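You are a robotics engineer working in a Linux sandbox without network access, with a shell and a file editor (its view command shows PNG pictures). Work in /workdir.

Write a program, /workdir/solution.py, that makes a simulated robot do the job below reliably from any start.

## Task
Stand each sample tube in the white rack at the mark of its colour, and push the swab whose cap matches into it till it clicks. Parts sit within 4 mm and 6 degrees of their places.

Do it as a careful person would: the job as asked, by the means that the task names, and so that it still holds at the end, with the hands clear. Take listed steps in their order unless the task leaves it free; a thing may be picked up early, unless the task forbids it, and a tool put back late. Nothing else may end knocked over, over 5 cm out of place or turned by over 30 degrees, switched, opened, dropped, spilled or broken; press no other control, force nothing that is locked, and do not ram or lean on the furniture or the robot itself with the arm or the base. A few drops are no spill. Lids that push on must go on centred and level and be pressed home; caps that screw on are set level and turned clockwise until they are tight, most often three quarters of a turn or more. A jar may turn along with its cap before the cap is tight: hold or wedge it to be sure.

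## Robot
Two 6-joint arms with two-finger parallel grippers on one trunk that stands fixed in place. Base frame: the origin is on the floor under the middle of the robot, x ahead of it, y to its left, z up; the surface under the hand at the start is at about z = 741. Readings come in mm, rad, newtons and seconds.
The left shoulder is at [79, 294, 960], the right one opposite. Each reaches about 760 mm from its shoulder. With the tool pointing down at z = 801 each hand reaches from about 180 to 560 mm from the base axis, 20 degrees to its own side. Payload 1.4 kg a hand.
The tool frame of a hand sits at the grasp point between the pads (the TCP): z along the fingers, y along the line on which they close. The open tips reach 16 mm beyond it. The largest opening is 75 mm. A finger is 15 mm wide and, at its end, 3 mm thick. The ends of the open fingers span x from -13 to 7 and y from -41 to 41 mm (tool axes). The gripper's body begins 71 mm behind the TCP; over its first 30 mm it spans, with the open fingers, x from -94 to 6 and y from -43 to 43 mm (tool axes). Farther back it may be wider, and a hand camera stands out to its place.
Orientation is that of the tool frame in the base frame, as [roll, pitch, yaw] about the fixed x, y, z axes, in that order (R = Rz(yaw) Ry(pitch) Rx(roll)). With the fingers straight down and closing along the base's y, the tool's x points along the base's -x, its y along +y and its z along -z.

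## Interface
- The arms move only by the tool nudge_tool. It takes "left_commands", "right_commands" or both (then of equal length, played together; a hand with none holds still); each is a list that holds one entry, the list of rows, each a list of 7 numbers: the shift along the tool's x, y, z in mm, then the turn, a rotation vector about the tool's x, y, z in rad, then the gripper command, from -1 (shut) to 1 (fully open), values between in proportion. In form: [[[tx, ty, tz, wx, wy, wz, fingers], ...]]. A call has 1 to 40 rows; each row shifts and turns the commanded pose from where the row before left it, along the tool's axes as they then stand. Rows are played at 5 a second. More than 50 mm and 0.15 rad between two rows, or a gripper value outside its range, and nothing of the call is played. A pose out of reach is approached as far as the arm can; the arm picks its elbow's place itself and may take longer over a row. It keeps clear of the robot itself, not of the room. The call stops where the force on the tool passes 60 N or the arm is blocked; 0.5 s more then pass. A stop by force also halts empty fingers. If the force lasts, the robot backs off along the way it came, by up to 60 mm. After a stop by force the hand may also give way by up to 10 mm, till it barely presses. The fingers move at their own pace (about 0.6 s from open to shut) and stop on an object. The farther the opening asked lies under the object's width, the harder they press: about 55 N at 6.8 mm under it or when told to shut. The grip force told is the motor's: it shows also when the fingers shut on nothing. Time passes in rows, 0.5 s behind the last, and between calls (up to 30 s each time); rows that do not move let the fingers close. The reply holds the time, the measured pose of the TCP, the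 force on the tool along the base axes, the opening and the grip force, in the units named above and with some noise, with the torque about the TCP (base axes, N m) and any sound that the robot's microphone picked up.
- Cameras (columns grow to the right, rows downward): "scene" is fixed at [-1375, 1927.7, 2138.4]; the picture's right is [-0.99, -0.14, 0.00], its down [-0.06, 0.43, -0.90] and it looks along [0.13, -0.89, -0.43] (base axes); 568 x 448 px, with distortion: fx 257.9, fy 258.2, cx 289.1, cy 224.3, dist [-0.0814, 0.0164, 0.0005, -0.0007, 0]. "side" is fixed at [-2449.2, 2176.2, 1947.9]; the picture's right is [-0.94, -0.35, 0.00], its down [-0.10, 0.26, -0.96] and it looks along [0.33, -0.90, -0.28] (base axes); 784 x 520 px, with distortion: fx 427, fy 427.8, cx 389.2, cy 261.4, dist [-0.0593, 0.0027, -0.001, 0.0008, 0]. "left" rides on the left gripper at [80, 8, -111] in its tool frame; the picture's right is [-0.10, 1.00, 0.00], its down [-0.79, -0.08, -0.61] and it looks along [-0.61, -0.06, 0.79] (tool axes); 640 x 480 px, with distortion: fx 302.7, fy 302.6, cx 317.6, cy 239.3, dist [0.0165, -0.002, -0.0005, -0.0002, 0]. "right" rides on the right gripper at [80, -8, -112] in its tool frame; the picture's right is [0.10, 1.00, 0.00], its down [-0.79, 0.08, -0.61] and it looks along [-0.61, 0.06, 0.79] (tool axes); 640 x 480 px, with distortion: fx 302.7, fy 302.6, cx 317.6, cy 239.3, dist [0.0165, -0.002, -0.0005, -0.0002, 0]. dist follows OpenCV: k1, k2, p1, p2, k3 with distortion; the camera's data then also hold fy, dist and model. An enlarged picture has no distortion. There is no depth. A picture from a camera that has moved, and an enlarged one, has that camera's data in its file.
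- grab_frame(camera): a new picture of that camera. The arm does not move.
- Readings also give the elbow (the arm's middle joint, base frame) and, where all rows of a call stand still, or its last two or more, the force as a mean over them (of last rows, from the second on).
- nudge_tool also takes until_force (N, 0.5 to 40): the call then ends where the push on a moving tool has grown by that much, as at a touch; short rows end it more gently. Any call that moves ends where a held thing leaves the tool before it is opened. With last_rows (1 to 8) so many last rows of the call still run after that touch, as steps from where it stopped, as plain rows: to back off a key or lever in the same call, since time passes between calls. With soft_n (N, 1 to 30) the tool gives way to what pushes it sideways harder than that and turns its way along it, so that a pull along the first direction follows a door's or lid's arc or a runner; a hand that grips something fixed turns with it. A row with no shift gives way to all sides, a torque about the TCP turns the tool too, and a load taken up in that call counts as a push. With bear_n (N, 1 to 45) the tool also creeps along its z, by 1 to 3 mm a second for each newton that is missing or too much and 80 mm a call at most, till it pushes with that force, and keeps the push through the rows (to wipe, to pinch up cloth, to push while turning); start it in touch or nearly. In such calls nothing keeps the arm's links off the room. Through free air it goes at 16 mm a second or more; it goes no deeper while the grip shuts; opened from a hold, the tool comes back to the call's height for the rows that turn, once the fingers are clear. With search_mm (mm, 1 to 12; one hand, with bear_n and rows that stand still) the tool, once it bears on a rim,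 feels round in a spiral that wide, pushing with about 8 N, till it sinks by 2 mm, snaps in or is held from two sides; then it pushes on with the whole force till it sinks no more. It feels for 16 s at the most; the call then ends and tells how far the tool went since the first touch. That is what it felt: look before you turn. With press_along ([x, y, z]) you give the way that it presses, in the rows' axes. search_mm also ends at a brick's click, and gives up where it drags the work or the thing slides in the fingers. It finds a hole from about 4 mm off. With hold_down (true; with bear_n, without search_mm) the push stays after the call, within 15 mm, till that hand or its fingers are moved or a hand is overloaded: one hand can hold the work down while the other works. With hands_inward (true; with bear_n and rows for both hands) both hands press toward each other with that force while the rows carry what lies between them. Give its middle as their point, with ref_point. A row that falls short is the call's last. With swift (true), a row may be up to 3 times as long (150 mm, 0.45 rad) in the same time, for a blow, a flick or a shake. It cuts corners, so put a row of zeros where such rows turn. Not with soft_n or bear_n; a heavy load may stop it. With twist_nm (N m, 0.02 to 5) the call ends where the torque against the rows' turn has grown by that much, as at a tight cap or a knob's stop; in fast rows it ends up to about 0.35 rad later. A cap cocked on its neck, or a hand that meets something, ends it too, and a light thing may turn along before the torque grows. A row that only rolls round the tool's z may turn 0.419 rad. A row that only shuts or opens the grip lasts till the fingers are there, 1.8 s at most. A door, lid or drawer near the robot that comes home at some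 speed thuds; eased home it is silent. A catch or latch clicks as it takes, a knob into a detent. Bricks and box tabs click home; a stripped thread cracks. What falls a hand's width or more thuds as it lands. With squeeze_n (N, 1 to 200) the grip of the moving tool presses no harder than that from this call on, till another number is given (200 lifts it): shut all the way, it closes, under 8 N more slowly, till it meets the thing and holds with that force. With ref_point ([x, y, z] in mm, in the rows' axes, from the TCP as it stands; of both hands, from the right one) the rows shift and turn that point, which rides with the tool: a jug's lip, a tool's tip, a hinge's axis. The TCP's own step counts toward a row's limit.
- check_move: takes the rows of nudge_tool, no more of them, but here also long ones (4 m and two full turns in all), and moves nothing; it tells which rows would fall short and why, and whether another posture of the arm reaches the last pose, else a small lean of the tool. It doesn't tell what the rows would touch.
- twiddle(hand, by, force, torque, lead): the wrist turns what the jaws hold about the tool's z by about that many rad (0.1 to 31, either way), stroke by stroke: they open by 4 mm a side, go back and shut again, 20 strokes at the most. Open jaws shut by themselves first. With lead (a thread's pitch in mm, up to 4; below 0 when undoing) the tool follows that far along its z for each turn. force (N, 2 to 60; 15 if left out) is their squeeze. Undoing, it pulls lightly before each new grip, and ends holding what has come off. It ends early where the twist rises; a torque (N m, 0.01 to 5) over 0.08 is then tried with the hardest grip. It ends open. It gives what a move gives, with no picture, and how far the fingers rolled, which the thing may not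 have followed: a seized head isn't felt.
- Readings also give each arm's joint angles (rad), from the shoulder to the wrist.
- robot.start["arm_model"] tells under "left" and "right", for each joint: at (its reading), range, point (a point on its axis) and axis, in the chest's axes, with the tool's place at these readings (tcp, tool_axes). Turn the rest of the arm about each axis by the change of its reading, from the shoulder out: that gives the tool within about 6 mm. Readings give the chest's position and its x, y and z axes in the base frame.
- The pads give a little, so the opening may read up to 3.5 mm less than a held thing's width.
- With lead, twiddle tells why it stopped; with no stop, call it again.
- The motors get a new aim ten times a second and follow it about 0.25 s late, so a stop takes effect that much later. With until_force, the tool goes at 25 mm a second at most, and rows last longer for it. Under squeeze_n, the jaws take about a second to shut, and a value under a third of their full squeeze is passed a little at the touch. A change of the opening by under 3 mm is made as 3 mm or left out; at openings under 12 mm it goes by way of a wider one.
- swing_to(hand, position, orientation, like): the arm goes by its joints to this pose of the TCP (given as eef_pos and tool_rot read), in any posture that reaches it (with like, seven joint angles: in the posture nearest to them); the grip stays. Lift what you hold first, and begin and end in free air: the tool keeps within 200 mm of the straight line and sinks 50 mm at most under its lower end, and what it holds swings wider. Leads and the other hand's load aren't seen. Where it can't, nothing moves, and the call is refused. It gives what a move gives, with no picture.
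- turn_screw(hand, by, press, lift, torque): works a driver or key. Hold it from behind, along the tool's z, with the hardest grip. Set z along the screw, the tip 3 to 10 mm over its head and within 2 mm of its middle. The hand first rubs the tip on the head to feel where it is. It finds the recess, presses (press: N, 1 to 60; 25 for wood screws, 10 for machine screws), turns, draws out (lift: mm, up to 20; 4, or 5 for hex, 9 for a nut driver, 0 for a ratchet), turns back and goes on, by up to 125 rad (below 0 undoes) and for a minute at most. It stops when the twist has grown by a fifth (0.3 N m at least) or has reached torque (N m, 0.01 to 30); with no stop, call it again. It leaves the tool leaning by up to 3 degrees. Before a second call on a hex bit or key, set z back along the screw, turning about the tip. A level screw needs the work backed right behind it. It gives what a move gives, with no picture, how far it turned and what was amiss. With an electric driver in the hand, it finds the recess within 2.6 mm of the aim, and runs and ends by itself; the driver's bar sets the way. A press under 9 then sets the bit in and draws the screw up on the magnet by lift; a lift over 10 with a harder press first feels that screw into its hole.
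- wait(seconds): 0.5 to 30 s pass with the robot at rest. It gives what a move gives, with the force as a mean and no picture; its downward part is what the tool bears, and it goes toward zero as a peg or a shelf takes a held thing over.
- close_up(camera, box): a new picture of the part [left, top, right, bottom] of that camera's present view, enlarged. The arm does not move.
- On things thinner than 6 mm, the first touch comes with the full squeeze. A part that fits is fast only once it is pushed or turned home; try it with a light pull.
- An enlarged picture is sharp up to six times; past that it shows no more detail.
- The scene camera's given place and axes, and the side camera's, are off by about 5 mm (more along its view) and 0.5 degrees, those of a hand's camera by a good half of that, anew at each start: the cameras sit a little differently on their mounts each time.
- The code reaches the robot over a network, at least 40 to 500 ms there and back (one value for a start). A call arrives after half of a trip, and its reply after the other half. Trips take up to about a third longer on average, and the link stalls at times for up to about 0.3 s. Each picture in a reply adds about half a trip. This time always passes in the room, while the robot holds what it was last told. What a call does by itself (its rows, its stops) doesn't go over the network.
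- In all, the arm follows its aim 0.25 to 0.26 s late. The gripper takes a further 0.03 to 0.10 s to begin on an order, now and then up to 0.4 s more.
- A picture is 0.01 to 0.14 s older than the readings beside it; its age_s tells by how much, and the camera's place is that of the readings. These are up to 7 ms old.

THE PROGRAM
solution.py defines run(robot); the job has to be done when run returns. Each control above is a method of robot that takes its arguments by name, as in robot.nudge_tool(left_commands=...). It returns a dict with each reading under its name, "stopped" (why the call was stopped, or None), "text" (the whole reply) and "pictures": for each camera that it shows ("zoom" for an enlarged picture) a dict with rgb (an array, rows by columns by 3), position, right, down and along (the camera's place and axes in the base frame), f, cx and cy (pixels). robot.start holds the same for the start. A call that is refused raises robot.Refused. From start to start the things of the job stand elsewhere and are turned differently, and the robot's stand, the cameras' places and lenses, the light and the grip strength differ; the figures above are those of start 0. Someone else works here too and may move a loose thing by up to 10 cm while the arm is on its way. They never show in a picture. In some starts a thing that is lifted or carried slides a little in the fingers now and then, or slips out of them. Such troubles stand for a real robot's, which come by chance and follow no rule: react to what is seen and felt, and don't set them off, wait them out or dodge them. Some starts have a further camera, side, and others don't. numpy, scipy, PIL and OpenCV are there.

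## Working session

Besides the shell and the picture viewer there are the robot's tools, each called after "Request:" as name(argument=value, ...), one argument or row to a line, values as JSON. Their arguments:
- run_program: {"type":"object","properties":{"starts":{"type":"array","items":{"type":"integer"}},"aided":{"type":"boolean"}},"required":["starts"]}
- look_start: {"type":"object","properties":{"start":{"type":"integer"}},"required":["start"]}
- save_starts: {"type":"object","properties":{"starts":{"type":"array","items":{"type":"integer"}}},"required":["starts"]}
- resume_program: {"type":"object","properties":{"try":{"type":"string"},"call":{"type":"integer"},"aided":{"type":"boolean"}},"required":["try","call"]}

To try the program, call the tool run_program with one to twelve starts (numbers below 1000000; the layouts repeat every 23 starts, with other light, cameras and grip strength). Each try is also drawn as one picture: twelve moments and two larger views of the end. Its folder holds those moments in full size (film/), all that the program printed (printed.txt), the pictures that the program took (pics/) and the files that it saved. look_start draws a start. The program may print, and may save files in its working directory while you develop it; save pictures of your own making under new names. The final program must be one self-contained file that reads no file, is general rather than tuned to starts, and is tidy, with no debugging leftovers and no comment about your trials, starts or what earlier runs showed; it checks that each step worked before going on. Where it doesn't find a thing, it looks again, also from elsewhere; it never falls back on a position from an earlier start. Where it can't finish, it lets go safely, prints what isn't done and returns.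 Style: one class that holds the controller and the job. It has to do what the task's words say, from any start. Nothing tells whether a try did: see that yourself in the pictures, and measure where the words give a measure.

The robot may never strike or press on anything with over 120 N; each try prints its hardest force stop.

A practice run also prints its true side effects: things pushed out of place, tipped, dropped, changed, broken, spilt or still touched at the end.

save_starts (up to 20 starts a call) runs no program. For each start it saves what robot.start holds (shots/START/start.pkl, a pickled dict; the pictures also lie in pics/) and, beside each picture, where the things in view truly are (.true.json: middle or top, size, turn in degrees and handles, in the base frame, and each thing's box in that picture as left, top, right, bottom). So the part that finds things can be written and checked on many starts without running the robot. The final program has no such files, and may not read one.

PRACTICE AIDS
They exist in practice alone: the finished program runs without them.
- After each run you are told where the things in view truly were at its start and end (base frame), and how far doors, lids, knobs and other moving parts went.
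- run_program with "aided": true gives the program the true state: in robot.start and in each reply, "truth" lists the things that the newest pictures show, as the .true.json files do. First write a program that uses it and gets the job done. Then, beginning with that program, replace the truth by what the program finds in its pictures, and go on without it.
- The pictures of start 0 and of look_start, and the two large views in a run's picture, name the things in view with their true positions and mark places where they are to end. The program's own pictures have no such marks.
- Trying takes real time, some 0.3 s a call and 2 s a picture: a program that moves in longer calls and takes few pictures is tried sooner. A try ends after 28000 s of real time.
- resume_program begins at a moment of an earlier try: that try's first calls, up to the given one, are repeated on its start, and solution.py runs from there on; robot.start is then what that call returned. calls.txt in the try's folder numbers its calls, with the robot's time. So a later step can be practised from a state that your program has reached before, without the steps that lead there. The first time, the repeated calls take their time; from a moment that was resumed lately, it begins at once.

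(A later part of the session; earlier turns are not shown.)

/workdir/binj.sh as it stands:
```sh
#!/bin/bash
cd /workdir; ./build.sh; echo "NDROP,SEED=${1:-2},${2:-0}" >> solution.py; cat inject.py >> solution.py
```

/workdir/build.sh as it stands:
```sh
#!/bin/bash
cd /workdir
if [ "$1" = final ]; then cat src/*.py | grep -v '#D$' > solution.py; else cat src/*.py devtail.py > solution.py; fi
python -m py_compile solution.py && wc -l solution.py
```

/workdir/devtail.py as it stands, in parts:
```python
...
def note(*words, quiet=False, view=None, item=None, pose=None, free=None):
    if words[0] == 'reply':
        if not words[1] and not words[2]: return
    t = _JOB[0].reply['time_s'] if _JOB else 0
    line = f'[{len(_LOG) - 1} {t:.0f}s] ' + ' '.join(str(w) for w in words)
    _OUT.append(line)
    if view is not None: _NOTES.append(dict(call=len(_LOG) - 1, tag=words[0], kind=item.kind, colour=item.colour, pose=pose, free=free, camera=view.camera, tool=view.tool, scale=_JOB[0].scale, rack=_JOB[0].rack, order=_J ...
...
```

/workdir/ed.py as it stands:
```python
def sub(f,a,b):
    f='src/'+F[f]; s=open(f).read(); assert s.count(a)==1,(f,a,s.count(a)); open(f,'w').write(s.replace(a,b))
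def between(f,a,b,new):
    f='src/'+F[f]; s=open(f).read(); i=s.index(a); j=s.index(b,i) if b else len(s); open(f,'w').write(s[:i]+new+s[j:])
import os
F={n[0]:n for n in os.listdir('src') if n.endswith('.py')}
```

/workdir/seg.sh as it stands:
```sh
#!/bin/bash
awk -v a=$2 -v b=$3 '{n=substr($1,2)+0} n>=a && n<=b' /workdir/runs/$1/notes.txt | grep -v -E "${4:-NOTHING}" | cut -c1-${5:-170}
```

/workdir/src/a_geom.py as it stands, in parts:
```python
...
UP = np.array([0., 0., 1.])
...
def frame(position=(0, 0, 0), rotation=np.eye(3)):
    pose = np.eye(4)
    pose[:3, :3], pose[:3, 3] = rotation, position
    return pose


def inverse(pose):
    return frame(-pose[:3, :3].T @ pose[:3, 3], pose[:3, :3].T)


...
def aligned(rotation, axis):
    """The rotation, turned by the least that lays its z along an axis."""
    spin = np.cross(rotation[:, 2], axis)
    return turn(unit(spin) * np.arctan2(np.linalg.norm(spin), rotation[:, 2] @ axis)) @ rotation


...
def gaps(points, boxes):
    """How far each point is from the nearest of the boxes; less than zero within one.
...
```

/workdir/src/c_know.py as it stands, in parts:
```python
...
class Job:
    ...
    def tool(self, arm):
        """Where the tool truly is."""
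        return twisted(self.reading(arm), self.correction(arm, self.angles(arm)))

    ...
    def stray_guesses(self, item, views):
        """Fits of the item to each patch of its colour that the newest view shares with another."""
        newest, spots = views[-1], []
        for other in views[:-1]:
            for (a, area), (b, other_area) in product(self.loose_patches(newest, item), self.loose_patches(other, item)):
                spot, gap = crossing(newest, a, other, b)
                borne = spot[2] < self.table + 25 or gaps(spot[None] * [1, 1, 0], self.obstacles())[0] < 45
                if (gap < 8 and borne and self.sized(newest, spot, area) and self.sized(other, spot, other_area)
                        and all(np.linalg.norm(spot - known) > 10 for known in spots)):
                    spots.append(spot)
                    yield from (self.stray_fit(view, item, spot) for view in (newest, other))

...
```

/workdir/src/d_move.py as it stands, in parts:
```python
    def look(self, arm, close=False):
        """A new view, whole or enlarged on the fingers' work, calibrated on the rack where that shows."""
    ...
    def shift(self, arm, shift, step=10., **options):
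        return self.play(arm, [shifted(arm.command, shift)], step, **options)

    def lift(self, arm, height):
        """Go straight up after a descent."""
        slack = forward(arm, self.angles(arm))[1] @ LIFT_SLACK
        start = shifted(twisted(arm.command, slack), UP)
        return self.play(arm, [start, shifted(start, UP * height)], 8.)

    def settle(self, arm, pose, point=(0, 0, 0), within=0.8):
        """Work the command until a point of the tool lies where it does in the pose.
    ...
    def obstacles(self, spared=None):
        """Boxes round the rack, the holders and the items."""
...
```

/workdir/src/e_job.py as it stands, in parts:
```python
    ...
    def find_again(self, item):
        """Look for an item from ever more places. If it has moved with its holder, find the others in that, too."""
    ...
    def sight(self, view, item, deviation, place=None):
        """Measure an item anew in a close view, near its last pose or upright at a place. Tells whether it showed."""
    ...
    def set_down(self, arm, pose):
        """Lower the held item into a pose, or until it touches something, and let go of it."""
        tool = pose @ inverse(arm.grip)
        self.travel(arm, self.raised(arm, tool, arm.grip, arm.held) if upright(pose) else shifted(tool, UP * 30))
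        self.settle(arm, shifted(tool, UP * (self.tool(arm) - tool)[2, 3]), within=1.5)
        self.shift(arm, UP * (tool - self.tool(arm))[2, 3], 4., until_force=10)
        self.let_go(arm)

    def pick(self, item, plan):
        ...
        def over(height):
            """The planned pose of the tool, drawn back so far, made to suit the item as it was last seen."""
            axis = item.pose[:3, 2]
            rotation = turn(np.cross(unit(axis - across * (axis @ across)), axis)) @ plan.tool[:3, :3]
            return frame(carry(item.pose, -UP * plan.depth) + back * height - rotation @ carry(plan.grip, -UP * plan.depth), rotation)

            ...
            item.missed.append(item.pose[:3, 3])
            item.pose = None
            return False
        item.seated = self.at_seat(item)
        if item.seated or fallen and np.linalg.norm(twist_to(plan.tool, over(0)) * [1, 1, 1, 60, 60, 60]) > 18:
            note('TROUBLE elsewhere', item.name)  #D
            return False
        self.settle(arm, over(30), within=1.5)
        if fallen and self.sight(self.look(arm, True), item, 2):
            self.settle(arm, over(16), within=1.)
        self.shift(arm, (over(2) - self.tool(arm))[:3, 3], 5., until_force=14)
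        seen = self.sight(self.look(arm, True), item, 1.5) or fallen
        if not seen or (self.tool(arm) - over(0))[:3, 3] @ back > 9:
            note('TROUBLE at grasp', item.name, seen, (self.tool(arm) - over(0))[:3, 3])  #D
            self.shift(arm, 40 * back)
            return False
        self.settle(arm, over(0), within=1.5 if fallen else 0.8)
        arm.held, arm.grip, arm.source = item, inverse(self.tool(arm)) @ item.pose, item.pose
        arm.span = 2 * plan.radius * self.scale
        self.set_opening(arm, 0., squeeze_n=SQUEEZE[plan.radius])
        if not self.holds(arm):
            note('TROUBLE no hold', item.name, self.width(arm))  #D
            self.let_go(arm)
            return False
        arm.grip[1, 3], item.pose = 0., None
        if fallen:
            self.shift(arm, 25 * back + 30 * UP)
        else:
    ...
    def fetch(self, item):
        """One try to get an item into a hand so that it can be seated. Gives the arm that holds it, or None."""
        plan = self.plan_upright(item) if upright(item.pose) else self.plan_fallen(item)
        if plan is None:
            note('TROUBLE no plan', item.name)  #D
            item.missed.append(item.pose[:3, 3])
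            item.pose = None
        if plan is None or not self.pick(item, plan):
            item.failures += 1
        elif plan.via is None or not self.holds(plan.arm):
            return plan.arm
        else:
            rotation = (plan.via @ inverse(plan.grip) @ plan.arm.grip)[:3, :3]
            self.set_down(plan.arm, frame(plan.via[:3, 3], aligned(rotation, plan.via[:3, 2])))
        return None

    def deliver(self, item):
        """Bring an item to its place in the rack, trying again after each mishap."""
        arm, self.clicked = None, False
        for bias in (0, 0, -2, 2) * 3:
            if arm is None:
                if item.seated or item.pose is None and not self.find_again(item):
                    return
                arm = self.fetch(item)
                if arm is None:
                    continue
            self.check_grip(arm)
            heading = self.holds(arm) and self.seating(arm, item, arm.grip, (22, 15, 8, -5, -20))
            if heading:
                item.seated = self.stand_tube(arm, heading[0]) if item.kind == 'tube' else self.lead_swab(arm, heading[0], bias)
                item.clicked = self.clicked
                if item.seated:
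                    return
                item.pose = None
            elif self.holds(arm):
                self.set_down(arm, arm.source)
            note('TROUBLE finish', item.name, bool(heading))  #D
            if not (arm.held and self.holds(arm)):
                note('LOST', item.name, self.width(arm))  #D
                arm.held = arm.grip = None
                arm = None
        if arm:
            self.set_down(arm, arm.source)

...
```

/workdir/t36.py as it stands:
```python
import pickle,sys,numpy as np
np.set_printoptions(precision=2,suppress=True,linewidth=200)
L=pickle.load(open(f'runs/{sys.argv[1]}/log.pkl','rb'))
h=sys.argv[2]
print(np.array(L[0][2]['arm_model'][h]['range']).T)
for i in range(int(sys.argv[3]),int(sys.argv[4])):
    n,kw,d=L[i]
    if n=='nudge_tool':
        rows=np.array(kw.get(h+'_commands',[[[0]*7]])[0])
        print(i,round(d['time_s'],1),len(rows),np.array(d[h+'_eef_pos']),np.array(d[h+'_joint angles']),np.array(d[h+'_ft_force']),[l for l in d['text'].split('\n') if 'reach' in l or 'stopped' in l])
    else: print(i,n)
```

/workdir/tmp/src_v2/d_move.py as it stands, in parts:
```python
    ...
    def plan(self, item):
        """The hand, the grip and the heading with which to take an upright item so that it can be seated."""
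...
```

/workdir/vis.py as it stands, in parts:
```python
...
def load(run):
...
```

```bash
cd /workdir && ./seg.sh 021_start69 156 168 'NOTHING' 190; echo; ./seg.sh 021_start103 616 640 'NOTHING' 230; python t36.py 021_start103 left 626 636 | cut -c1-150
```

```text
[156 231s] PICK purple tube left 63 False 0 (63, 13, 15, 13, np.float64(28.2))
[159 238s] sight purple tube 60 0.97 [8.61 1.29 4.69] [329.51  37.64 751.5 ] [  6.87 -56.88]
[159 238s] settle 0 [11.88 11.53 -8.33] [ 0.53 -0.9  -0.38]
[160 239s] settle 1 [-0.67  0.88  0.13] [ 0.05 -0.37 -0.07]
[161 239s] sight purple tube 61 0.98 [-0.2  -0.23  0.1 ] [329.31  37.41 751.6 ] [  6.62 -56.91]
[161 239s] settle 0 [  1.57   7.6  -11.5 ] [ 0.09 -0.33 -0.29]
[162 241s] settle 1 [-0.09  0.12  0.36] [ 0.02 -0.39 -0.23]
[164 243s] sight purple tube 58 0.94 [-0.05  0.09 -0.3 ] [329.26  37.5  751.31] [  6.67 -56.9 ]
[164 243s] settle 0 [-0.7   1.91 -3.08] [ 0.37 -0.32 -0.29]
[165 245s] settle 1 [ 1.45 -1.88 -0.77] [-0.31 -0.65 -0.16]
[166 246s] settle 2 [ 0.11  1.24 -0.49] [ 0.03 -0.17  0.12]
[168 249s] reply ['stopped in row 9 (left hand): the held thing left the tool; the commanded pose is now the measured one'] None
[168 251s] TROUBLE finish purple tube False
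[168 251s] LOST purple tube 0.0

[616 623s] PICK red swab left 53 False 0 (53, 8, 0, 7, np.float64(11.4))
[619 631s] sight red swab 42 0.79 [-0.22 -9.6  -8.28] [314.03  47.97 739.17] [11.   56.18]
[619 631s] settle 0 [ -2.07 -20.7  -18.9 ] [-0.42  0.53 -0.28]
[620 633s] settle 1 [1.11 1.19 0.84] [-0.06  0.1  -0.36]
[621 635s] settle 2 [0.5  0.69 0.54] [-0.06  0.06 -0.49]
[622 635s] sight red swab 50 0.89 [0.54 2.7  4.29] [314.57  50.67 743.46] [10.95 56.09]
[622 635s] settle 0 [-0.42 -4.8  -5.95] [-0.06  0.03 -0.46]
[623 637s] settle 1 [-0.36  0.57 -0.62] [ 0.05  0.05 -0.27]
[624 637s] reply ["stopped in row 5 (left hand): the force on the tool changed by as much as was asked; the commanded pose now lies on the row's line, as far along as the tool got"] None
[625 638s] sight red swab 52 0.93 [-1.01 -1.77 -1.09] [313.55  48.9  742.37] [11.24 55.99]
[625 638s] settle 0 [-0.07 -5.71 -6.38] [ 0.6  -0.64 -0.57]
[626 640s] settle 1 [ 2.25 -1.34 -5.06] [ 0.57 -0.74  0.19]
[627 642s] settle 2 [ 2.33 -1.55 -3.27] [ 0.89 -1.81  0.05]
[628 643s] settle 3 [ 3.56 -1.36 -1.16] [ 0.57 -1.66  0.21]
[629 645s] settle 4 [ 3.25 -1.55 -0.3 ] [ 0.2  -2.73  0.06]
[630 647s] settle 5 [ 4.08 -1.06 -0.45] [ 0.35 -1.25  0.45]
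[632 648s] reply ['stopped in row 2 (left hand): the force on the tool passed its limit at 62 N (the readings are from after the stop); the commanded pose is now the measured one'] None
[634 652s] grip red swab 44 0.96 1 [-8.12 -0.09  7.93] lean [54.45 -0.76] w 14.4
[638 660s] grip red swab 44 0.96 1 [-8.15 -0.11  7.98] lean [54.48 -0.79] w 14.4
[638 660s] sight red tube 38 0.81 [-0.1   0.64  0.6 ] [424.51  64.1  828.78] [0.17 0.09]
[638 660s] settle 0 [117.74 -29.03  -8.82] [ 2.47 -5.01  0.53]
[639 665s] settle 1 [-0.51  2.84  5.48] [-0.21 -0.   -0.35]
[640 665s] grip red swab 45 0.98 1 [-8.   -0.01  7.7 ] lean [54.34 -0.59] w 14.4
[640 665s] sight red tube 21 0.72 [ 1.22 -0.13 -0.8 ] [425.74  63.98 827.98] [ 0.37 -0.16]
[640 665s] over 30 [-29.85   3.01   7.38] [ 1.13  0.52 -0.2 ]
[640 665s] settle 0 [29.85 -3.01 -1.38] [-0.04  0.21 -0.29]
[[-2.58 -1.54  0.    0.03 -1.54  0.03 -2.06]
 [ 3.02  2.06  0.    3.05  1.54  3.11  2.06]]
626 640.1 5 [313.5  46.5 756.7] [0.4  0.7  0.   2.26 0.02 0.92 1.83] [ 1.5 17.5 18.3] []
627 641.8 5 [313.4  46.7 754.9] [0.39 0.71 0.   2.25 0.04 0.9  1.83] [-6.3 22.8 34.6] []
628 643.4 5 [312.2  46.5 752.8] [0.4  0.72 0.   2.25 0.03 0.91 1.83] [-4.9 31.5 36.3] []
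629 645.1 5 [312.5  46.7 751.9] [0.4  0.72 0.   2.24 0.06 0.91 1.83] [-7.4 30.9 41.5] []
630 646.8 5 [311.7  46.2 752.1] [0.4  0.71 0.   2.26 0.02 0.92 1.82] [ 1.5 35.8 38.1] []
631 648.4 5 [312.2  45.7 752. ] [0.4  0.72 0.   2.24 0.04 0.91 1.82] [-6.1 38.5 38.9] []
632 649.5 7 [320.   41.6 757.6] [0.4  0.71 0.   2.24 0.01 0.9  1.83] [0.8 3.3 7. ] ['stopped in row 2 (left hand): the force on the tool passed its li
633 651.9 9 [326.   58.  800.6] [0.35 0.56 0.   2.23 0.23 0.9  1.77] [ 0.9 -1.4 -1.9] []
634 close_up
635 check_move
```

```bash
cd /workdir && python - <<'E'
import pickle
L=pickle.load(open('runs/021_start69/log.pkl','rb'))
for i in (166,167,168): d=L[i][2]; print(i,d['left_gripper_width'],d['left_finger_force'],d['left_eef_pos'],d['left_ft_force'])
E
grep -E "survey" runs/021_start69/notes.txt | cut -c1-100; ./seg.sh 021_start69 1436 1457 'settle' 200;  python t36.py 021_start69 left 1437 1441 | cut -c1-150; python show.py 021_start69 "[164,1439]" "cols=2,k=1"
```

```text
166 29.1 0.0 [322.0, 32.6, 762.4] [-3.8, 4.6, 4.1]
167 16.2 26.4 [322.5, 32.5, 761.6] [-3.7, 4.8, 3.3]
168 0.0 0.3 [322.1, 20.3, 809.2] [-0.4, 1.3, -2.0]
[13 22s] survey left [False, True, True] [  1.   423.16  59.5  779.9   -0.08] 0.010788138480290425 [
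[24 41s] survey right [False, True, True] [  1.01 431.71  63.38 779.03  -0.07] 0.005866022755844348 
[1436 1789s] PICK purple tube left 63 False 0 (63, 13, 45, 13, np.float64(10.6))
[1438 1790s] reply ['the left forearm leant on something, up to 18 N'] None
[1439 1796s] sight purple tube 51 0.82 [  4.   -16.42  -6.15] [375.94  14.75 763.94] [ -7.7  -56.28]
[1439 1796s] TROUBLE elsewhere purple tube
[1440 1796s] reply ['the left forearm leant on something, up to 18 N'] None
[1443 1804s] PICK purple tube left 63 False 0 (63, 13, 60, 7, np.float64(6.6))
[1446 1812s] sight purple tube 50 0.81 [ 12.11   2.44 -13.97] [388.05  17.2  749.97] [ -1.04 -57.28]
[1449 1816s] sight purple tube 50 0.81 [ 0.29  0.01 -0.21] [388.34  17.21 749.76] [ -0.83 -57.29]
[1452 1820s] reply ["stopped in row 5 (left hand): the force on the tool changed by as much as was asked; the commanded pose now lies on the row's line, as far along as the tool got"] None
[1453 1821s] sight purple tube 34 0.58 [-1.07 -0.47  1.8 ] [387.27  16.74 751.56] [ -6.02 -56.9 ]
[1453 1821s] TROUBLE at grasp purple tube True [-5.53 -3.3   7.18]
[[-2.58 -1.54  0.    0.03 -1.54  0.03 -2.06]
 [ 3.02  2.06  0.    3.05  1.54  3.11  2.06]]
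1437 1790.3 1 [281.2 374.  986.9] [-0.35 -0.42  0.    2.15  0.94  1.48 -0.21] [-2.8 -0.8 -3. ] []
1438 1796.1 26 [332.9   5.5 810.4] [1.14 1.18 0.   1.05 1.33 2.45 0.07] [-1.7  4.7  7.7] []
1439 close_up
1440 1798.7 4 [323.   13.6 889.1] [1.16 0.97 0.   1.11 1.46 2.45 0.08] [ 1.9 -4.6 -1.1] []
```

View /workdir/tmp/s.png

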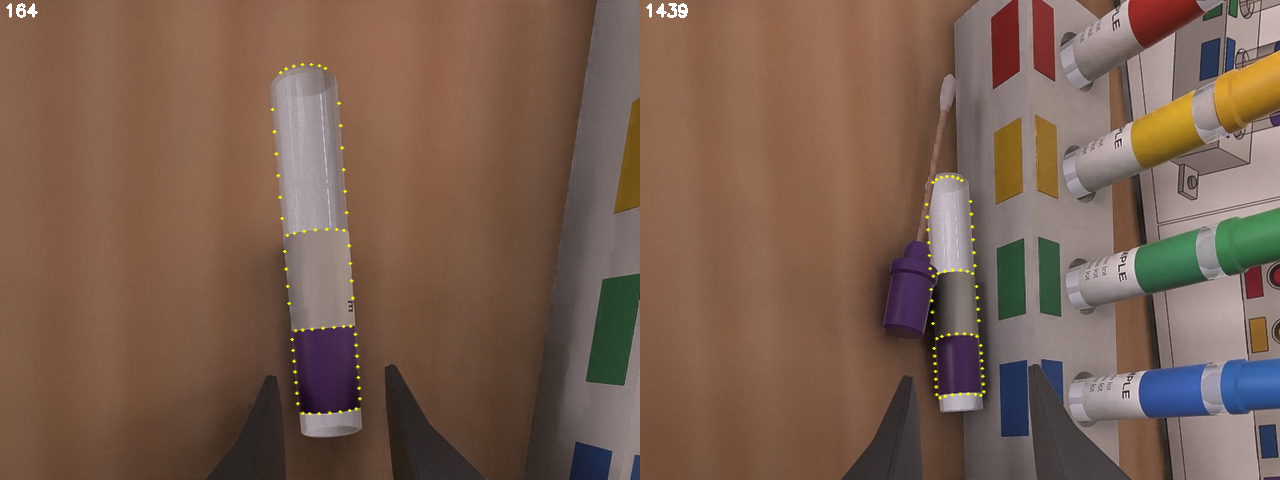

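```bash
cd /workdir && for r in "542 549" "828 836" "906 914"; do ./seg.sh 021_start103 $r 'settle' 130; python t36.py 021_start103 $([ "${r:0:1}" = 5 ] && echo right || echo left) $r | grep -v -E "close_up|^\[|^ \[" | sed -E 's/\[[^]]* 0\. [^]]*\] \[/[/' | cut -c1-90; done; grep survey runs/021_start103/notes.txt | cut -c1-100
```

```text
[542 547s] sight red swab 52 0.93 [ 0.22 -1.38 -3.05] [ 475.03 -120.9   735.22] [-1.62 56.92]
[545 551s] sight red swab 50 0.89 [-0.54  0.99  1.11] [ 474.49 -119.91  736.33] [-1.83 56.95]
[548 555s] sight red swab 38 0.78 [-0.45 -1.59 -1.32] [ 474.03 -121.5   735.  ] [-1.79 56.88]
[548 555s] TROUBLE at grasp red swab True [3.64 5.   8.95]
543 549.4 6 [ 485.2 -171.1  782.5] [-0.2  0.4  1.7] []
544 551.0 5 [ 482.7 -171.3  781.5] [ 0.3 -0.2  1.5] []
546 552.9 5 [ 483.2 -171.4  770.2] [-1.2 -0.5  1.4] []
547 554.7 6 [ 486.  -169.2  761.6] [-0.5  0.5 15.1] []
[828 874s] sight purple swab 47 0.89 [-3.81  4.26 -3.96] [283.52   1.1  741.91] [-32.21 -47.11]
[831 878s] sight purple swab 50 0.94 [ 1.52  1.48 -1.82] [285.05   2.57 740.1 ] [-31.92 -47.1 ]
[834 881s] reply ["stopped in row 4 (left hand): the force on the tool changed by as much as was asked; the commanded pose now lie
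[835 883s] sight purple swab 49 0.92 [-0.2  -0.76  0.23] [284.85   1.81 740.33] [-31.86 -47.09]
[835 883s] TROUBLE at grasp purple swab True [-2.8  -3.38  9.08]
829 876.1 6 [277.4 -13.8 775. ] [-1.5  4.5  1.7] []
830 877.7 5 [279.2 -12.1 776.6] [-0.6  0.5  1.2] []
832 879.8 6 [284.6  -6.3 763.2] [-1.2  1.9  1. ] []
833 881.4 5 [285.7  -5.3 763. ] [-0.5  1.7  1.8] []
834 882.9 6 [286.9  -1.9 758.8] [-1.2  3.   1.5] ["stopped in row 4 (left hand): the force
[906 956s] sight purple swab 52 0.93 [-2.11  1.53 -1.48] [283.64   1.8  744.09] [-31.5  -47.71]
[909 959s] sight purple swab 48 0.86 [0.59 0.47 0.06] [284.24   2.28 744.14] [-31.35 -47.81]
[912 962s] reply ["stopped in row 5 (left hand): the force on the tool changed by as much as was asked; the commanded pose now lie
[913 964s] sight purple swab 45 0.8 [ 0.44 -0.18 -1.26] [284.68   2.1  742.88] [-31.23 -47.83]
[913 964s] TROUBLE at grasp purple swab True [-3.84 -3.98  7.33]
907 957.4 5 [277.6 -14.5 777.4] [-1.9  3.7  2.1] []
908 959.0 5 [278.  -13.7 776.2] [-0.8  1.   0.9] []
910 960.9 5 [282.2  -5.5 766.1] [-1.1  0.2  2.3] []
911 962.5 5 [282.8  -5.8 764.6] [-1.3  4.3  2.3] []
912 964.2 6 [285.5  -2.8 758.9] [-1.3  0.4  2.2] ["stopped in row 5 (left hand): the force
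[13 24s] survey left [False, True, True] [  0.94 426.34 -22.59 775.44  -0.01] 0.00857426673616605 [ 
[24 43s] survey right [False, True, True] [  0.93 422.62 -19.99 775.2   -0.01] 0.006142275849927849 
```

```bash
cd /workdir && ./seg.sh 021_start69 434 450 'settle' 110;  ./seg.sh 021_start102 201 215 'settle' 110; python - <<'E'
import glob,re
sh=[]
for f in sorted(glob.glob('/workdir/runs/019*/notes.txt')+glob.glob('/workdir/runs/021*/notes.txt')):
    T=open(f).read().split('\n'); go=False
    for l in T:
        w=l.split()
        if len(w)>3 and w[2]=='PICK': go='float64' in l
        if go and len(w)>3 and w[2]=='sight': sh.append((float(w[6]),w[4][0],f[-20:-10][-4:]+w[0])); go=False
print(len(sh),sorted(sh)[:22])
E
```

```text
[434 464s] PICK purple tube right 45 (array([320.54,  37.64, 749.64]), array([ 0.11, -0.99,  0.  ])) 0 (-45, 1
[437 473s] sight purple tube 43 0.69 [-2.66 -3.8   1.52] [ 437.84 -180.96  855.89] [-17.02  -9.76]
[440 477s] sight purple tube 50 0.81 [-2.22 -2.89 -0.42] [ 435.62 -183.84  855.47] [-19.79 -14.44]
[443 480s] sight purple tube 33 0.53 [-1.53 -0.57  0.21] [ 434.09 -184.41  855.68] [-21.93 -13.73]
[201 189s] PICK purple tube right 45 (array([328.29, 100.44, 740.58]), array([ 0.27, -0.96,  0.  ])) 0 (-45, 1
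[204 198s] sight purple tube 43 0.69 [-2.3  -0.35 -0.55] [ 455.35 -139.77  840.99] [-16.14 -15.65]
[207 202s] sight purple tube 47 0.76 [ 0.97 -0.05 -0.1 ] [ 456.32 -139.82  840.88] [-17.28 -16.3 ]
[210 206s] sight purple tube 42 0.68 [-3.2  -3.76 -0.75] [ 453.12 -143.58  840.14] [-14.66 -14.91]
63 [(0.29, 't', 't102[973'), (0.31, 't', 'rt69[1205'), (0.35, 't', 'rt69[460'), (0.36, 't', 'rt69[397'), (0.36, 't', 't102[347'), (0.37, 't', 't102[897'), (0.4, 't', 't102[227'), (0.65, 't', 'rt69[138'), (0.65, 't', 'rt73[118'), (0.68, 's', 't103[593'), (0.69, 's', 'rt93[512'), (0.69, 't', 'rt69[437'), (0.69, 't', 't102[204'), (0.71, 's', 'rt69[695'), (0.71, 's', 't102[607'), (0.74, 's', 't103[884'), (0.77, 't', 't101[143'), (0.79, 's', 't103[619'), (0.79, 't', 'rt75[144'), (0.81, 't', 'rt69[1446'), (0.82, 't', 'rt69[1439'), (0.83, 't', 'rt92[234')]
```

```bash
cd /workdir && python - <<'E'
from ed import *
between('e',"        if fallen and self.sight(self.look(arm, True), item, 2):","        arm.span = ",'''        if fallen:      # the table tells the depth better than the camera does
            if self.sight(self.look(arm, True), item, 2):
                self.settle(arm, over(20), within=1.)
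            self.shift(arm, (over(-8) - self.tool(arm))[:3, 3], 3., until_force=10)
        else:
            self.shift(arm, (over(2) - self.tool(arm))[:3, 3], 5., until_force=14)
            if not self.sight(self.look(arm, True), item, 1.5) or (self.tool(arm) - over(0))[2, 3] > 9:
                note('TROUBLE at grasp', item.name, (self.tool(arm) - over(0))[:3, 3])  #D
                self.lift(arm, 40)
                return False
            self.settle(arm, over(0))
        arm.held, arm.grip = item, plan.grip.copy() if fallen else inverse(self.tool(arm)) @ item.pose
''')
sub('e',"        arm.span = 2 * plan.radius * self.scale\n","        arm.source, arm.span = self.tool(arm) @ arm.grip, 2 * plan.radius * self.scale\n")
sub('e',"""            rotation = (plan.via @ inverse(plan.grip) @ plan.arm.grip)[:3, :3]
            self.set_down(plan.arm, frame(plan.via[:3, 3], aligned(rotation, plan.via[:3, 2])))
""","""            self.set_down(plan.arm, plan.via)
""")
sub('e',"self.shift(arm, UP * (tool - self.tool(arm))[2, 3], 4., until_force=10)","self.shift(arm, UP * ((tool - self.tool(arm))[2, 3] - 5), 3., until_force=10)")
sub('e',"Lower the held item into a pose, or until it touches something, and let go of it.","Lower the held item into a pose until it touches something, and let go of it.")
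sub('e',"""        arm, self.clicked = None, False
""","""        arm, self.clicked, patience = None, False, len(item.missed) + 3
""")
sub('e',"if item.seated or item.pose is None and not self.find_again(item):","if item.seated or len(item.missed) >= patience or item.pose is None and not self.find_again(item):")
sub('c',"""                borne = spot[2] < self.table + 25 or gaps(spot[None] * [1, 1, 0], self.obstacles())[0] < 45
""","""                propped = gaps(spot[None] * [1, 1, 0], self.obstacles())[0] < 45
                borne = spot[2] - self.table < (1.15 * (item.stored - item.middle) * self.scale if propped else 25)
""")
E
./binj.sh 2 5
```

```text
1316 solution.py
```

Request:
run_program(
  starts=[115,116,119,121,124,126],
)

```text
start 115: the program ran to its end; ended at 1654 s after 1269 calls; force stops 0; side effects: none; picture: runs/022_start115/film.png
truly, at the start (base frame, mm): red banded tube middle [429.0, 282.0, 791.0], turned -127.0 degrees; yellow banded tube middle [328.0, 359.0, 791.0], turned -127.0 degrees; green banded tube middle [462.0, 256.0, 791.0], turned -127.0 degrees; blue banded tube middle [362.0, 334.0, 791.0], turned -127.0 degrees; purple banded tube middle [395.0, 308.0, 791.0], turned -127.0 degrees; red capped swab middle [362.0, -188.0, 800.0], turned -84.0 degrees; yellow capped swab middle [488.0, -176.0, 800.0], turned -84.0 degrees; green capped swab middle [404.0, -184.0, 800.0], turned -84.0 degrees; blue capped swab middle [320.0, -192.0, 800.0], turned -84.0 degrees; purple capped swab middle [446.0, -180.0, 800.0], turned -84.0 degrees; grey tube block middle [395.0, 308.0, 756.0], turned -127.0 degrees; swab stand middle [404.0, -184.0, 783.0], turned -84.0 degrees; sample swab leaflet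 middle [645.0, 119.0, 874.0], turned -85.0 degrees; teal swab middle [497.0, 455.0, 756.0], turned -5.0 degrees; teal swab middle [499.0, 480.0, 756.0], turned -5.0 degrees; label card middle [363.0, 558.0, 771.0], turned -95.0 degrees
truly, at the end (base frame, mm): yellow banded tube middle [438.0, 106.0, 792.0], turned -154.0 degrees; green banded tube middle [434.0, 60.0, 792.0], turned 17.0 degrees; blue banded tube middle [430.0, 15.0, 792.0], turned -150.0 degrees; purple banded tube middle [320.0, 79.0, 749.0], turned 5.0 degrees; yellow capped swab middle [438.0, 106.0, 812.0], turned -70.0 degrees; green capped swab middle [435.0, 60.0, 812.0], turned -70.0 degrees; blue capped swab middle [430.0, 16.0, 812.0], turned -83.0 degrees; purple capped swab middle [446.0, -177.0, 800.0], turned -83.0 degrees; grey tube block middle [398.0, 308.0, 756.0], turned -128.0 degrees; label card middle [363.0, 558.0, 771.0], turned -95.0 degrees; swab stand middle [404.0, -182.0, 783.0], turned -83.0 degrees; label block middle [378.0, 557.0, 756.0], turned -95.0 degrees; swab rest middle [503.0, 532.0, 748.0], turned -95.0 degrees
Not done: the purple tube is not in its place.
Not done: the purple swab is not in its place.
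done: 8 troubles 19 lost 3

start 116: the program ran to its end; ended at 1166 s after 836 calls; force stops 0; side effects: none; picture: runs/022_start116/film.png
truly, at the start (base frame, mm): red banded tube middle [444.0, 229.0, 782.0], turned -112.0 degrees; yellow banded tube middle [333.0, 275.0, 782.0], turned -112.0 degrees; green banded tube middle [482.0, 214.0, 782.0], turned -112.0 degrees; blue banded tube middle [370.0, 260.0, 782.0], turned -112.0 degrees; purple banded tube middle [407.0, 245.0, 782.0], turned -112.0 degrees; red capped swab middle [314.0, -187.0, 790.0], turned -95.0 degrees; yellow capped swab middle [434.0, -198.0, 790.0], turned -95.0 degrees; green capped swab middle [354.0, -190.0, 790.0], turned -95.0 degrees; blue capped swab middle [274.0, -183.0, 790.0], turned -95.0 degrees; purple capped swab middle [394.0, -194.0, 790.0], turned -95.0 degrees; swab stand middle [354.0, -190.0, 775.0], turned -95.0 degrees; grey tube block middle [407.0, 245.0, 749.0], turned -112.0 degrees; sample swab leaflet middle [645.0, -48.0, 862.0], turned -89.0 degrees; teal swab middle [480.0, 380.0, 750.0], turned -4.0 degrees; label card middle [344.0, 475.0, 765.0], turned -94.0 degrees; teal swab middle [482.0, 404.0, 750.0], turned -4.0 degrees
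truly, at the end (base frame, mm): red banded tube middle [430.0, 65.0, 783.0], turned -112.0 degrees; yellow banded tube middle [427.0, 22.0, 783.0], turned 148.0 degrees; green banded tube middle [424.0, -21.0, 783.0], turned -116.0 degrees; blue banded tube middle [422.0, -65.0, 783.0], turned -122.0 degrees; purple banded tube middle [419.0, -107.0, 783.0], turned 84.0 degrees; red capped swab middle [429.0, 65.0, 802.0], turned 97.0 degrees; yellow capped swab middle [427.0, 22.0, 802.0], turned -100.0 degrees; green capped swab middle [425.0, -22.0, 802.0], turned -109.0 degrees; blue capped swab middle [422.0, -65.0, 801.0], turned -84.0 degrees; purple capped swab middle [419.0, -106.0, 802.0], turned -107.0 degrees; label card middle [344.0, 475.0, 765.0], turned -94.0 degrees; label block middle [359.0, 474.0, 749.0], turned -94.0 degrees; grey tube block middle [411.0, 243.0, 749.0], turned -112.0 degrees; swab stand middle [357.0, -188.0, 775.0], turned -96.0 degrees; teal swab middle [480.0, 380.0, 750.0], turned -4.0 degrees; teal swab middle [482.0, 404.0, 750.0], turned -4.0 degrees
done: 10 troubles 8 lost 5

start 119: the program ran to its end; ended at 855 s after 595 calls; force stops 0; side effects: none; picture: runs/022_start119/film.png
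truly, at the start (base frame, mm): red banded tube middle [480.0, 308.0, 799.0], turned -73.0 degrees; yellow banded tube middle [358.0, 271.0, 799.0], turned -73.0 degrees; green banded tube middle [521.0, 321.0, 799.0], turned -73.0 degrees; blue banded tube middle [399.0, 283.0, 799.0], turned -73.0 degrees; purple banded tube middle [440.0, 296.0, 799.0], turned -73.0 degrees; red capped swab middle [482.0, -190.0, 808.0], turned -76.0 degrees; yellow capped swab middle [606.0, -161.0, 808.0], turned -76.0 degrees; green capped swab middle [523.0, -180.0, 808.0], turned -76.0 degrees; blue capped swab middle [441.0, -200.0, 808.0], turned -76.0 degrees; purple capped swab middle [565.0, -171.0, 808.0], turned -76.0 degrees; grey tube block middle [440.0, 296.0, 764.0], turned -73.0 degrees; teal swab middle [484.0, 475.0, 764.0], turned 6.0 degrees; swab stand middle [523.0, -180.0, 791.0], turned -76.0 degrees; label card middle [334.0, 546.0, 779.0], turned -84.0 degrees; teal swab middle [482.0, 499.0, 764.0], turned 6.0 degrees; label block middle [349.0, 548.0, 763.0], turned -84.0 degrees
truly, at the end (base frame, mm): red banded tube middle [487.0, 161.0, 800.0], turned -79.0 degrees; yellow banded tube middle [492.0, 116.0, 800.0], turned -65.0 degrees; green banded tube middle [496.0, 70.0, 800.0], turned -83.0 degrees; blue banded tube middle [501.0, 25.0, 800.0], turned -75.0 degrees; purple banded tube middle [506.0, -20.0, 800.0], turned -65.0 degrees; red capped swab middle [487.0, 161.0, 820.0], turned -157.0 degrees; yellow capped swab middle [492.0, 116.0, 820.0], turned -74.0 degrees; green capped swab middle [496.0, 70.0, 820.0], turned -70.0 degrees; blue capped swab middle [501.0, 25.0, 820.0], turned 139.0 degrees; purple capped swab middle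 [506.0, -21.0, 820.0], turned -81.0 degrees; label card middle [334.0, 546.0, 779.0], turned -84.0 degrees; grey tube block middle [449.0, 297.0, 764.0], turned -73.0 degrees; label block middle [349.0, 548.0, 763.0], turned -84.0 degrees; teal swab middle [484.0, 475.0, 764.0], turned 6.0 degrees; teal swab middle [482.0, 499.0, 764.0], turned 6.0 degrees; oil stained swab middle [479.0, 523.0, 764.0], turned 6.0 degrees
done: 10 troubles 6 lost 4

start 121: the program ran to its end; ended at 2812 s after 1798 calls; force stops 11, the hardest at 104 N; side effects: swab stand tipped; sample swab purple on the floor; picture: runs/022_start121/film.png
truly, at the start (base frame, mm): red banded tube middle [503.0, 201.0, 783.0], turned -112.0 degrees; yellow banded tube middle [386.0, 249.0, 783.0], turned -112.0 degrees; green banded tube middle [542.0, 185.0, 783.0], turned -112.0 degrees; blue banded tube middle [425.0, 233.0, 783.0], turned -112.0 degrees; purple banded tube middle [464.0, 217.0, 783.0], turned -112.0 degrees; red capped swab middle [478.0, -183.0, 792.0], turned -108.0 degrees; blue capped swab middle [438.0, -170.0, 792.0], turned -108.0 degrees; label card middle [335.0, 466.0, 763.0], turned -84.0 degrees; label block middle [350.0, 467.0, 748.0], turned -84.0 degrees; teal swab middle [475.0, 491.0, 748.0], turned 6.0 degrees; teal swab middle [473.0, 518.0, 748.0], turned 6.0 degrees; teal swab middle [478.0, 465.0, 748.0], turned 6.0 degrees; teal swab middle [470.0, 544.0, 748.0], turned 6.0 degrees; oil stained swab middle [481.0, 439.0, 747.0], turned 6.0 degrees; swab rest middle [478.0, 465.0, 740.0], turned -84.0 degrees; teal swab middle [483.0, 413.0, 748.0], turned 6.0 degrees
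truly, at the end (base frame, mm): red banded tube middle [488.0, 79.0, 784.0], turned -106.0 degrees; yellow banded tube middle [492.0, 35.0, 784.0], turned 19.0 degrees; green banded tube middle [496.0, -11.0, 784.0], turned -99.0 degrees; blue banded tube middle [501.0, -55.0, 784.0], turned -115.0 degrees; purple banded tube middle [505.0, -100.0, 784.0], turned -9.0 degrees; red capped swab middle [640.0, -97.0, 743.0], turned -53.0 degrees; yellow capped swab middle [357.0, 43.0, 743.0], turned -168.0 degrees; green capped swab middle [496.0, -10.0, 804.0], turned -17.0 degrees; blue capped swab middle [501.0, -54.0, 804.0], turned -35.0 degrees; label card middle [335.0, 466.0, 763.0], turned -84.0 degrees; label block middle [350.0, 467.0, 748.0], turned -84.0 degrees; teal swab middle [486.0, 387.0, 748.0], turned 6.0 degrees; teal swab middle [483.0, 413.0, 748.0], turned 6.0 degrees; oil stained swab middle [481.0, 439.0, 747.0], turned 6.0 degrees; teal swab middle [478.0, 465.0, 748.0], turned 6.0 degrees; teal swab middle [475.0, 491.0, 748.0], turned 6.0 degrees
Not done: the red swab is not in its place.
Not done: the yellow swab is not in its place.
Not done: the purple swab is not in its place.
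done: 7 troubles 36 lost 3

start 124: the program ran to its end; ended at 1121 s after 768 calls; force stops 0; side effects: none; picture: runs/022_start124/film.png
truly, at the start (base frame, mm): red banded tube middle [390.0, 357.0, 783.0], turned -84.0 degrees; yellow banded tube middle [271.0, 345.0, 783.0], turned -84.0 degrees; green banded tube middle [430.0, 361.0, 783.0], turned -84.0 degrees; blue banded tube middle [311.0, 349.0, 783.0], turned -84.0 degrees; purple banded tube middle [350.0, 353.0, 783.0], turned -84.0 degrees; red capped swab middle [348.0, -91.0, 791.0], turned -79.0 degrees; yellow capped swab middle [466.0, -68.0, 791.0], turned -79.0 degrees; green capped swab middle [388.0, -84.0, 791.0], turned -79.0 degrees; blue capped swab middle [309.0, -99.0, 791.0], turned -79.0 degrees; purple capped swab middle [427.0, -76.0, 791.0], turned -79.0 degrees; swab stand middle [388.0, -84.0, 776.0], turned -79.0 degrees; grey tube block middle [350.0, 353.0, 749.0], turned -84.0 degrees; teal swab middle [398.0, 522.0, 751.0], turned 5.0 degrees; sample swab leaflet middle [596.0, 199.0, 862.0], turned -83.0 degrees; teal swab middle [396.0, 545.0, 751.0], turned 5.0 degrees; label card middle [250.0, 596.0, 765.0], turned -85.0 degrees
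truly, at the end (base frame, mm): red banded tube middle [394.0, 202.0, 784.0], turned 14.0 degrees; yellow banded tube middle [398.0, 159.0, 784.0], turned -99.0 degrees; green banded tube middle [401.0, 116.0, 784.0], turned -85.0 degrees; blue banded tube middle [405.0, 74.0, 784.0], turned -100.0 degrees; purple banded tube middle [408.0, 30.0, 784.0], turned -101.0 degrees; red capped swab middle [394.0, 202.0, 803.0], turned -16.0 degrees; yellow capped swab middle [397.0, 160.0, 803.0], turned -32.0 degrees; green capped swab middle [402.0, 116.0, 803.0], turned 100.0 degrees; blue capped swab middle [405.0, 74.0, 803.0], turned -98.0 degrees; purple capped swab middle [408.0, 30.0, 803.0], turned -92.0 degrees; grey tube block middle [352.0, 354.0, 749.0], turned -84.0 degrees; label card middle [250.0, 596.0, 765.0], turned -85.0 degrees; label block middle [265.0, 597.0, 750.0], turned -85.0 degrees; swab rest middle [393.0, 592.0, 743.0], turned -85.0 degrees; swab stand middle [388.0, -84.0, 776.0], turned -79.0 degrees; sample swab leaflet middle [599.0, 200.0, 862.0], turned -83.0 degrees
done: 10 troubles 6 lost 4

start 126: the program ran to its end; ended at 998 s after 937 calls; force stops 0; side effects: none; picture: runs/022_start126/film.png
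truly, at the start (base frame, mm): red banded tube middle [387.0, 232.0, 786.0], turned -84.0 degrees; yellow banded tube middle [271.0, 220.0, 786.0], turned -84.0 degrees; green banded tube middle [426.0, 236.0, 786.0], turned -84.0 degrees; blue banded tube middle [310.0, 224.0, 786.0], turned -84.0 degrees; purple banded tube middle [348.0, 228.0, 786.0], turned -84.0 degrees; red capped swab middle [331.0, -264.0, 793.0], turned -57.0 degrees; green capped swab middle [363.0, -243.0, 793.0], turned -57.0 degrees; blue capped swab middle [298.0, -286.0, 793.0], turned -57.0 degrees; purple capped swab middle [396.0, -222.0, 793.0], turned -57.0 degrees; label card middle [316.0, 472.0, 770.0], turned -90.0 degrees; label block middle [331.0, 472.0, 754.0], turned -90.0 degrees; swab stand middle [363.0, -243.0, 779.0], turned -57.0 degrees; teal swab middle [458.0, 484.0, 755.0], turned 0.0 degrees; teal swab middle [458.0, 457.0, 755.0], turned 0.0 degrees; teal swab middle [459.0, 510.0, 755.0], turned 0.0 degrees; oil stained swab middle [458.0, 430.0, 755.0], turned 0.0 degrees
truly, at the end (base frame, mm): red banded tube middle [427.0, 65.0, 787.0], turned -115.0 degrees; yellow banded tube middle [428.0, 24.0, 787.0], turned -105.0 degrees; green banded tube middle [428.0, -18.0, 787.0], turned -84.0 degrees; blue banded tube middle [427.0, -60.0, 786.0], turned -86.0 degrees; purple banded tube middle [427.0, -102.0, 786.0], turned -89.0 degrees; red capped swab middle [427.0, 65.0, 805.0], turned -17.0 degrees; yellow capped swab middle [428.0, 24.0, 805.0], turned -59.0 degrees; green capped swab middle [428.0, -18.0, 805.0], turned 52.0 degrees; blue capped swab middle [427.0, -60.0, 805.0], turned -51.0 degrees; purple capped swab middle [427.0,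 -102.0, 805.0], turned -69.0 degrees; label card middle [316.0, 472.0, 770.0], turned -90.0 degrees; label block middle [331.0, 472.0, 754.0], turned -90.0 degrees; swab stand middle [364.0, -243.0, 779.0], turned -57.0 degrees; grey tube block middle [355.0, 226.0, 753.0], turned -84.0 degrees; teal swab middle [458.0, 457.0, 755.0], turned 0.0 degrees; swab rest middle [458.0, 457.0, 747.0], turned -90.0 degrees
done: 10 troubles 11 lost 4
```

```bash
cd /workdir; python drops.py 022 | sed 's/022_start//' | cut -c1-520
```

```text
115 purple tube | 97:drop[423,-39,885] 98:!finish L @15[432,-167,763][-0.0,-1.0,0.1] 145:Vr(-90,30,180,13,(15.3)) 148:!notthere @33[438,-187,748][-0.0,-1.0,0.1] 215:Vr(-90,45,180,13,(8.5)) 218:!notthere @20[438,-187,748][-0.0,-1.0,0.1] 285:Vr(-90,45,180,13,(8.6)) 288:!notthere 
115 green tube | 329:drop[430,53,885] 329:!finish L @22[509,223,748][1.0,0.1,0.0] 366:Vl(105,13,15,13,(7.6)) 385:Dl(63,13,15,7,(29.8)) 
115 green swab | 596:drop[371,40,951] 596:!finish L @43[340,-17,748][0.6,0.8,-0.1] 632:Vl(-105,8,180,13,(23.4)) 651:Dl(53,8,0,13,(21.7)) 
116 yellow tube | 42:drop[427,17,870] 42:!finish L @30[439,73,783][-0.1,1.0,0.0] 91:Vl(-90,13,180,13,(3.8)) 102:!finish L @22[437,70,782][-0.1,1.0,0.0] 142:Vl(-90,13,180,13,(3.1)) 162:Dl(53,13,0,13,(21.1)) 
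116 purple tube | 227:drop[418,-109,885] 227:!finish L @15[483,21,827][0.0,0.0,1.0] 268:Dr31 271:!notthere @10[482,-87,827][0.0,0.0,1.0] 326:Dr25 331:!notthere @11[424,-74,828][0.0,-0.0,1.0] 360:Dr25 365:!notthere 
116 blue swab | 440:drop[276,-193,946] 440:!finish L @22[280,-181,842][-0.1,-0.1,1.0] 448:Dr25 
116 red swab | 504:drop[432,54,925] 506:!finish L @22[438,138,739][1.0,0.1,-0.1] 569:Vl(90,8,0,13,(14.3)) 587:Dr(58,8,345,13,(9.5)) 
119 yellow tube | 42:drop[489,112,894] 42:!finish L @22[373,246,839][0.0,0.0,1.0] 59:Dl25 
119 purple tube | 126:drop[503,-28,895] 126:!finish L @30[604,176,753][0.3,1.0,-0.0] 169:Vl(90,30,345,13,(6.7)) 188:Dr(53,13,0,13,(20.6)) 191:!notthere @40[409,95,756][0.2,-1.0,0.0] 206:Dl(58,13,15,7,(9.1)) 
119 blue swab | 302:drop[443,-199,973] 302:!finish L @22[443,-192,859][0.0,-0.0,1.0] 314:Dr37 
119 red swab | 375:drop[362,99,955] 375:!finish L @47[477,-56,753][0.0,1.0,-0.1] 417:Vr(90,62,345,13,(8.4)) 435:Dr(53,8,0,13,(8.8)) 
121 yellow tube | 43:drop[492,34,873] 43:!finish L @29[592,73,741][0.5,-0.8,0.0] 87:Vl(90,60,15,13,(0.5)) 109:Dr(58,13,15,13,(6.1)) 
121 purple tube | 197:drop[508,-98,873] 197:!finish L @31[607,-128,738][0.1,-1.0,0.0] 243:Vr(90,45,15,7,(4.2)) 297:Vr(90,13,0,13,(34.1)) 317:Dr(63,13,0,13,(8.3)) 
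121 purple swab | 1082:drop[441,-106,945] 1082:!finish L 
121 yellow swab | 1248:drop[374,39,786] @26[346,-21,738][0.3,-0.9,-0.1] 1272:Dr(63,8,0,13,(7.3)) 1274:!travel 1278:Dr(63,8,0,13,(7.3)) 1280:!travel 1284:Dr(63,8,0,13,(7.3)) 1286:!travel 1290:Dr(63,8,0,13,(7.3)) 1292:!travel 1296:Dr(63,8,0,7,(7.3)) 1299:!notthere 
124 red tube | 91:drop[393,206,862] 92:!finish L @44[498,289,744][-0.2,1.0,0.0] 126:Vl(-90,13,165,13,(9.3)) 145:Dl(53,13,0,13,(24.0)) 
124 green tube | 182:drop[434,361,925] 182:!finish L @42[389,259,748][-1.0,-0.0,0.0] 216:Vl(-90,13,180,13,(7.8)) @43[228,133,742][-0.3,0.9,0.0] 266:Vl(-90,13,180,13,(96.8)) 286:Dl(53,13,0,13,(24.1)) 
124 green swab | 438:drop[364,130,929] 438:!finish L @26[390,136,786][-0.9,0.4,-0.0] 475:Vr(90,8,345,13,(4.1)) 478:!notthere @15[394,138,789][-0.8,0.5,0.4] 533:Vl(-45,8,165,13,(-2.7)) 541:!nohold @10[464,173,739][0.0,-1.0,-0.1] 597:Vl(-90,8,165,13,(10.5)) 617:Dl(53,8,0,13,(24.5)) 
124 yellow swab | 713:drop[475,-60,946] 713:!finish L @15[479,-74,837][0.0,-0.0,1.0] 731:Dl37 
126 yellow tube | 41:drop[272,218,929] 42:!finish L @31[266,220,825][-0.0,0.0,1.0] 83:Dl25 
126 red tube | 172:drop[426,64,872] 172:!finish L @44[426,135,742][-0.1,0.7,-0.7] 228:Vl(135,30,15,13,(16.0)) 250:Dl(53,13,0,13,(82.8)) 
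126 red swab | 374:drop[331,-263,963] 374:!finish L @28[326,-265,840][-0.0,-0.0,1.0] 382:Dr25 
126 green swab | 429:drop[382,-16,940] 429:!finish L @32[434,6,777][1.0,0.2,-0.0] 490:Vl(120,62,0,13,(10.0)) 493:!elsewhere 555:!noplan @19[428,4,786][0.8,0.5,0.4] 614:Vl(-75,62,180,13,(-0.7)) 617:!notthere @16[428,5,786][1.0,0.1,0.0] 691:Vl(120,46,0,13,(7.7)) 694:!elsewhere 758:Vl(75,8,0,13,(-2.0)) 761:!elsewhere 810:Vl(-75,62,195,13,(9.3)) 830:Dr(63,8,345,13,(27.3)) 
```

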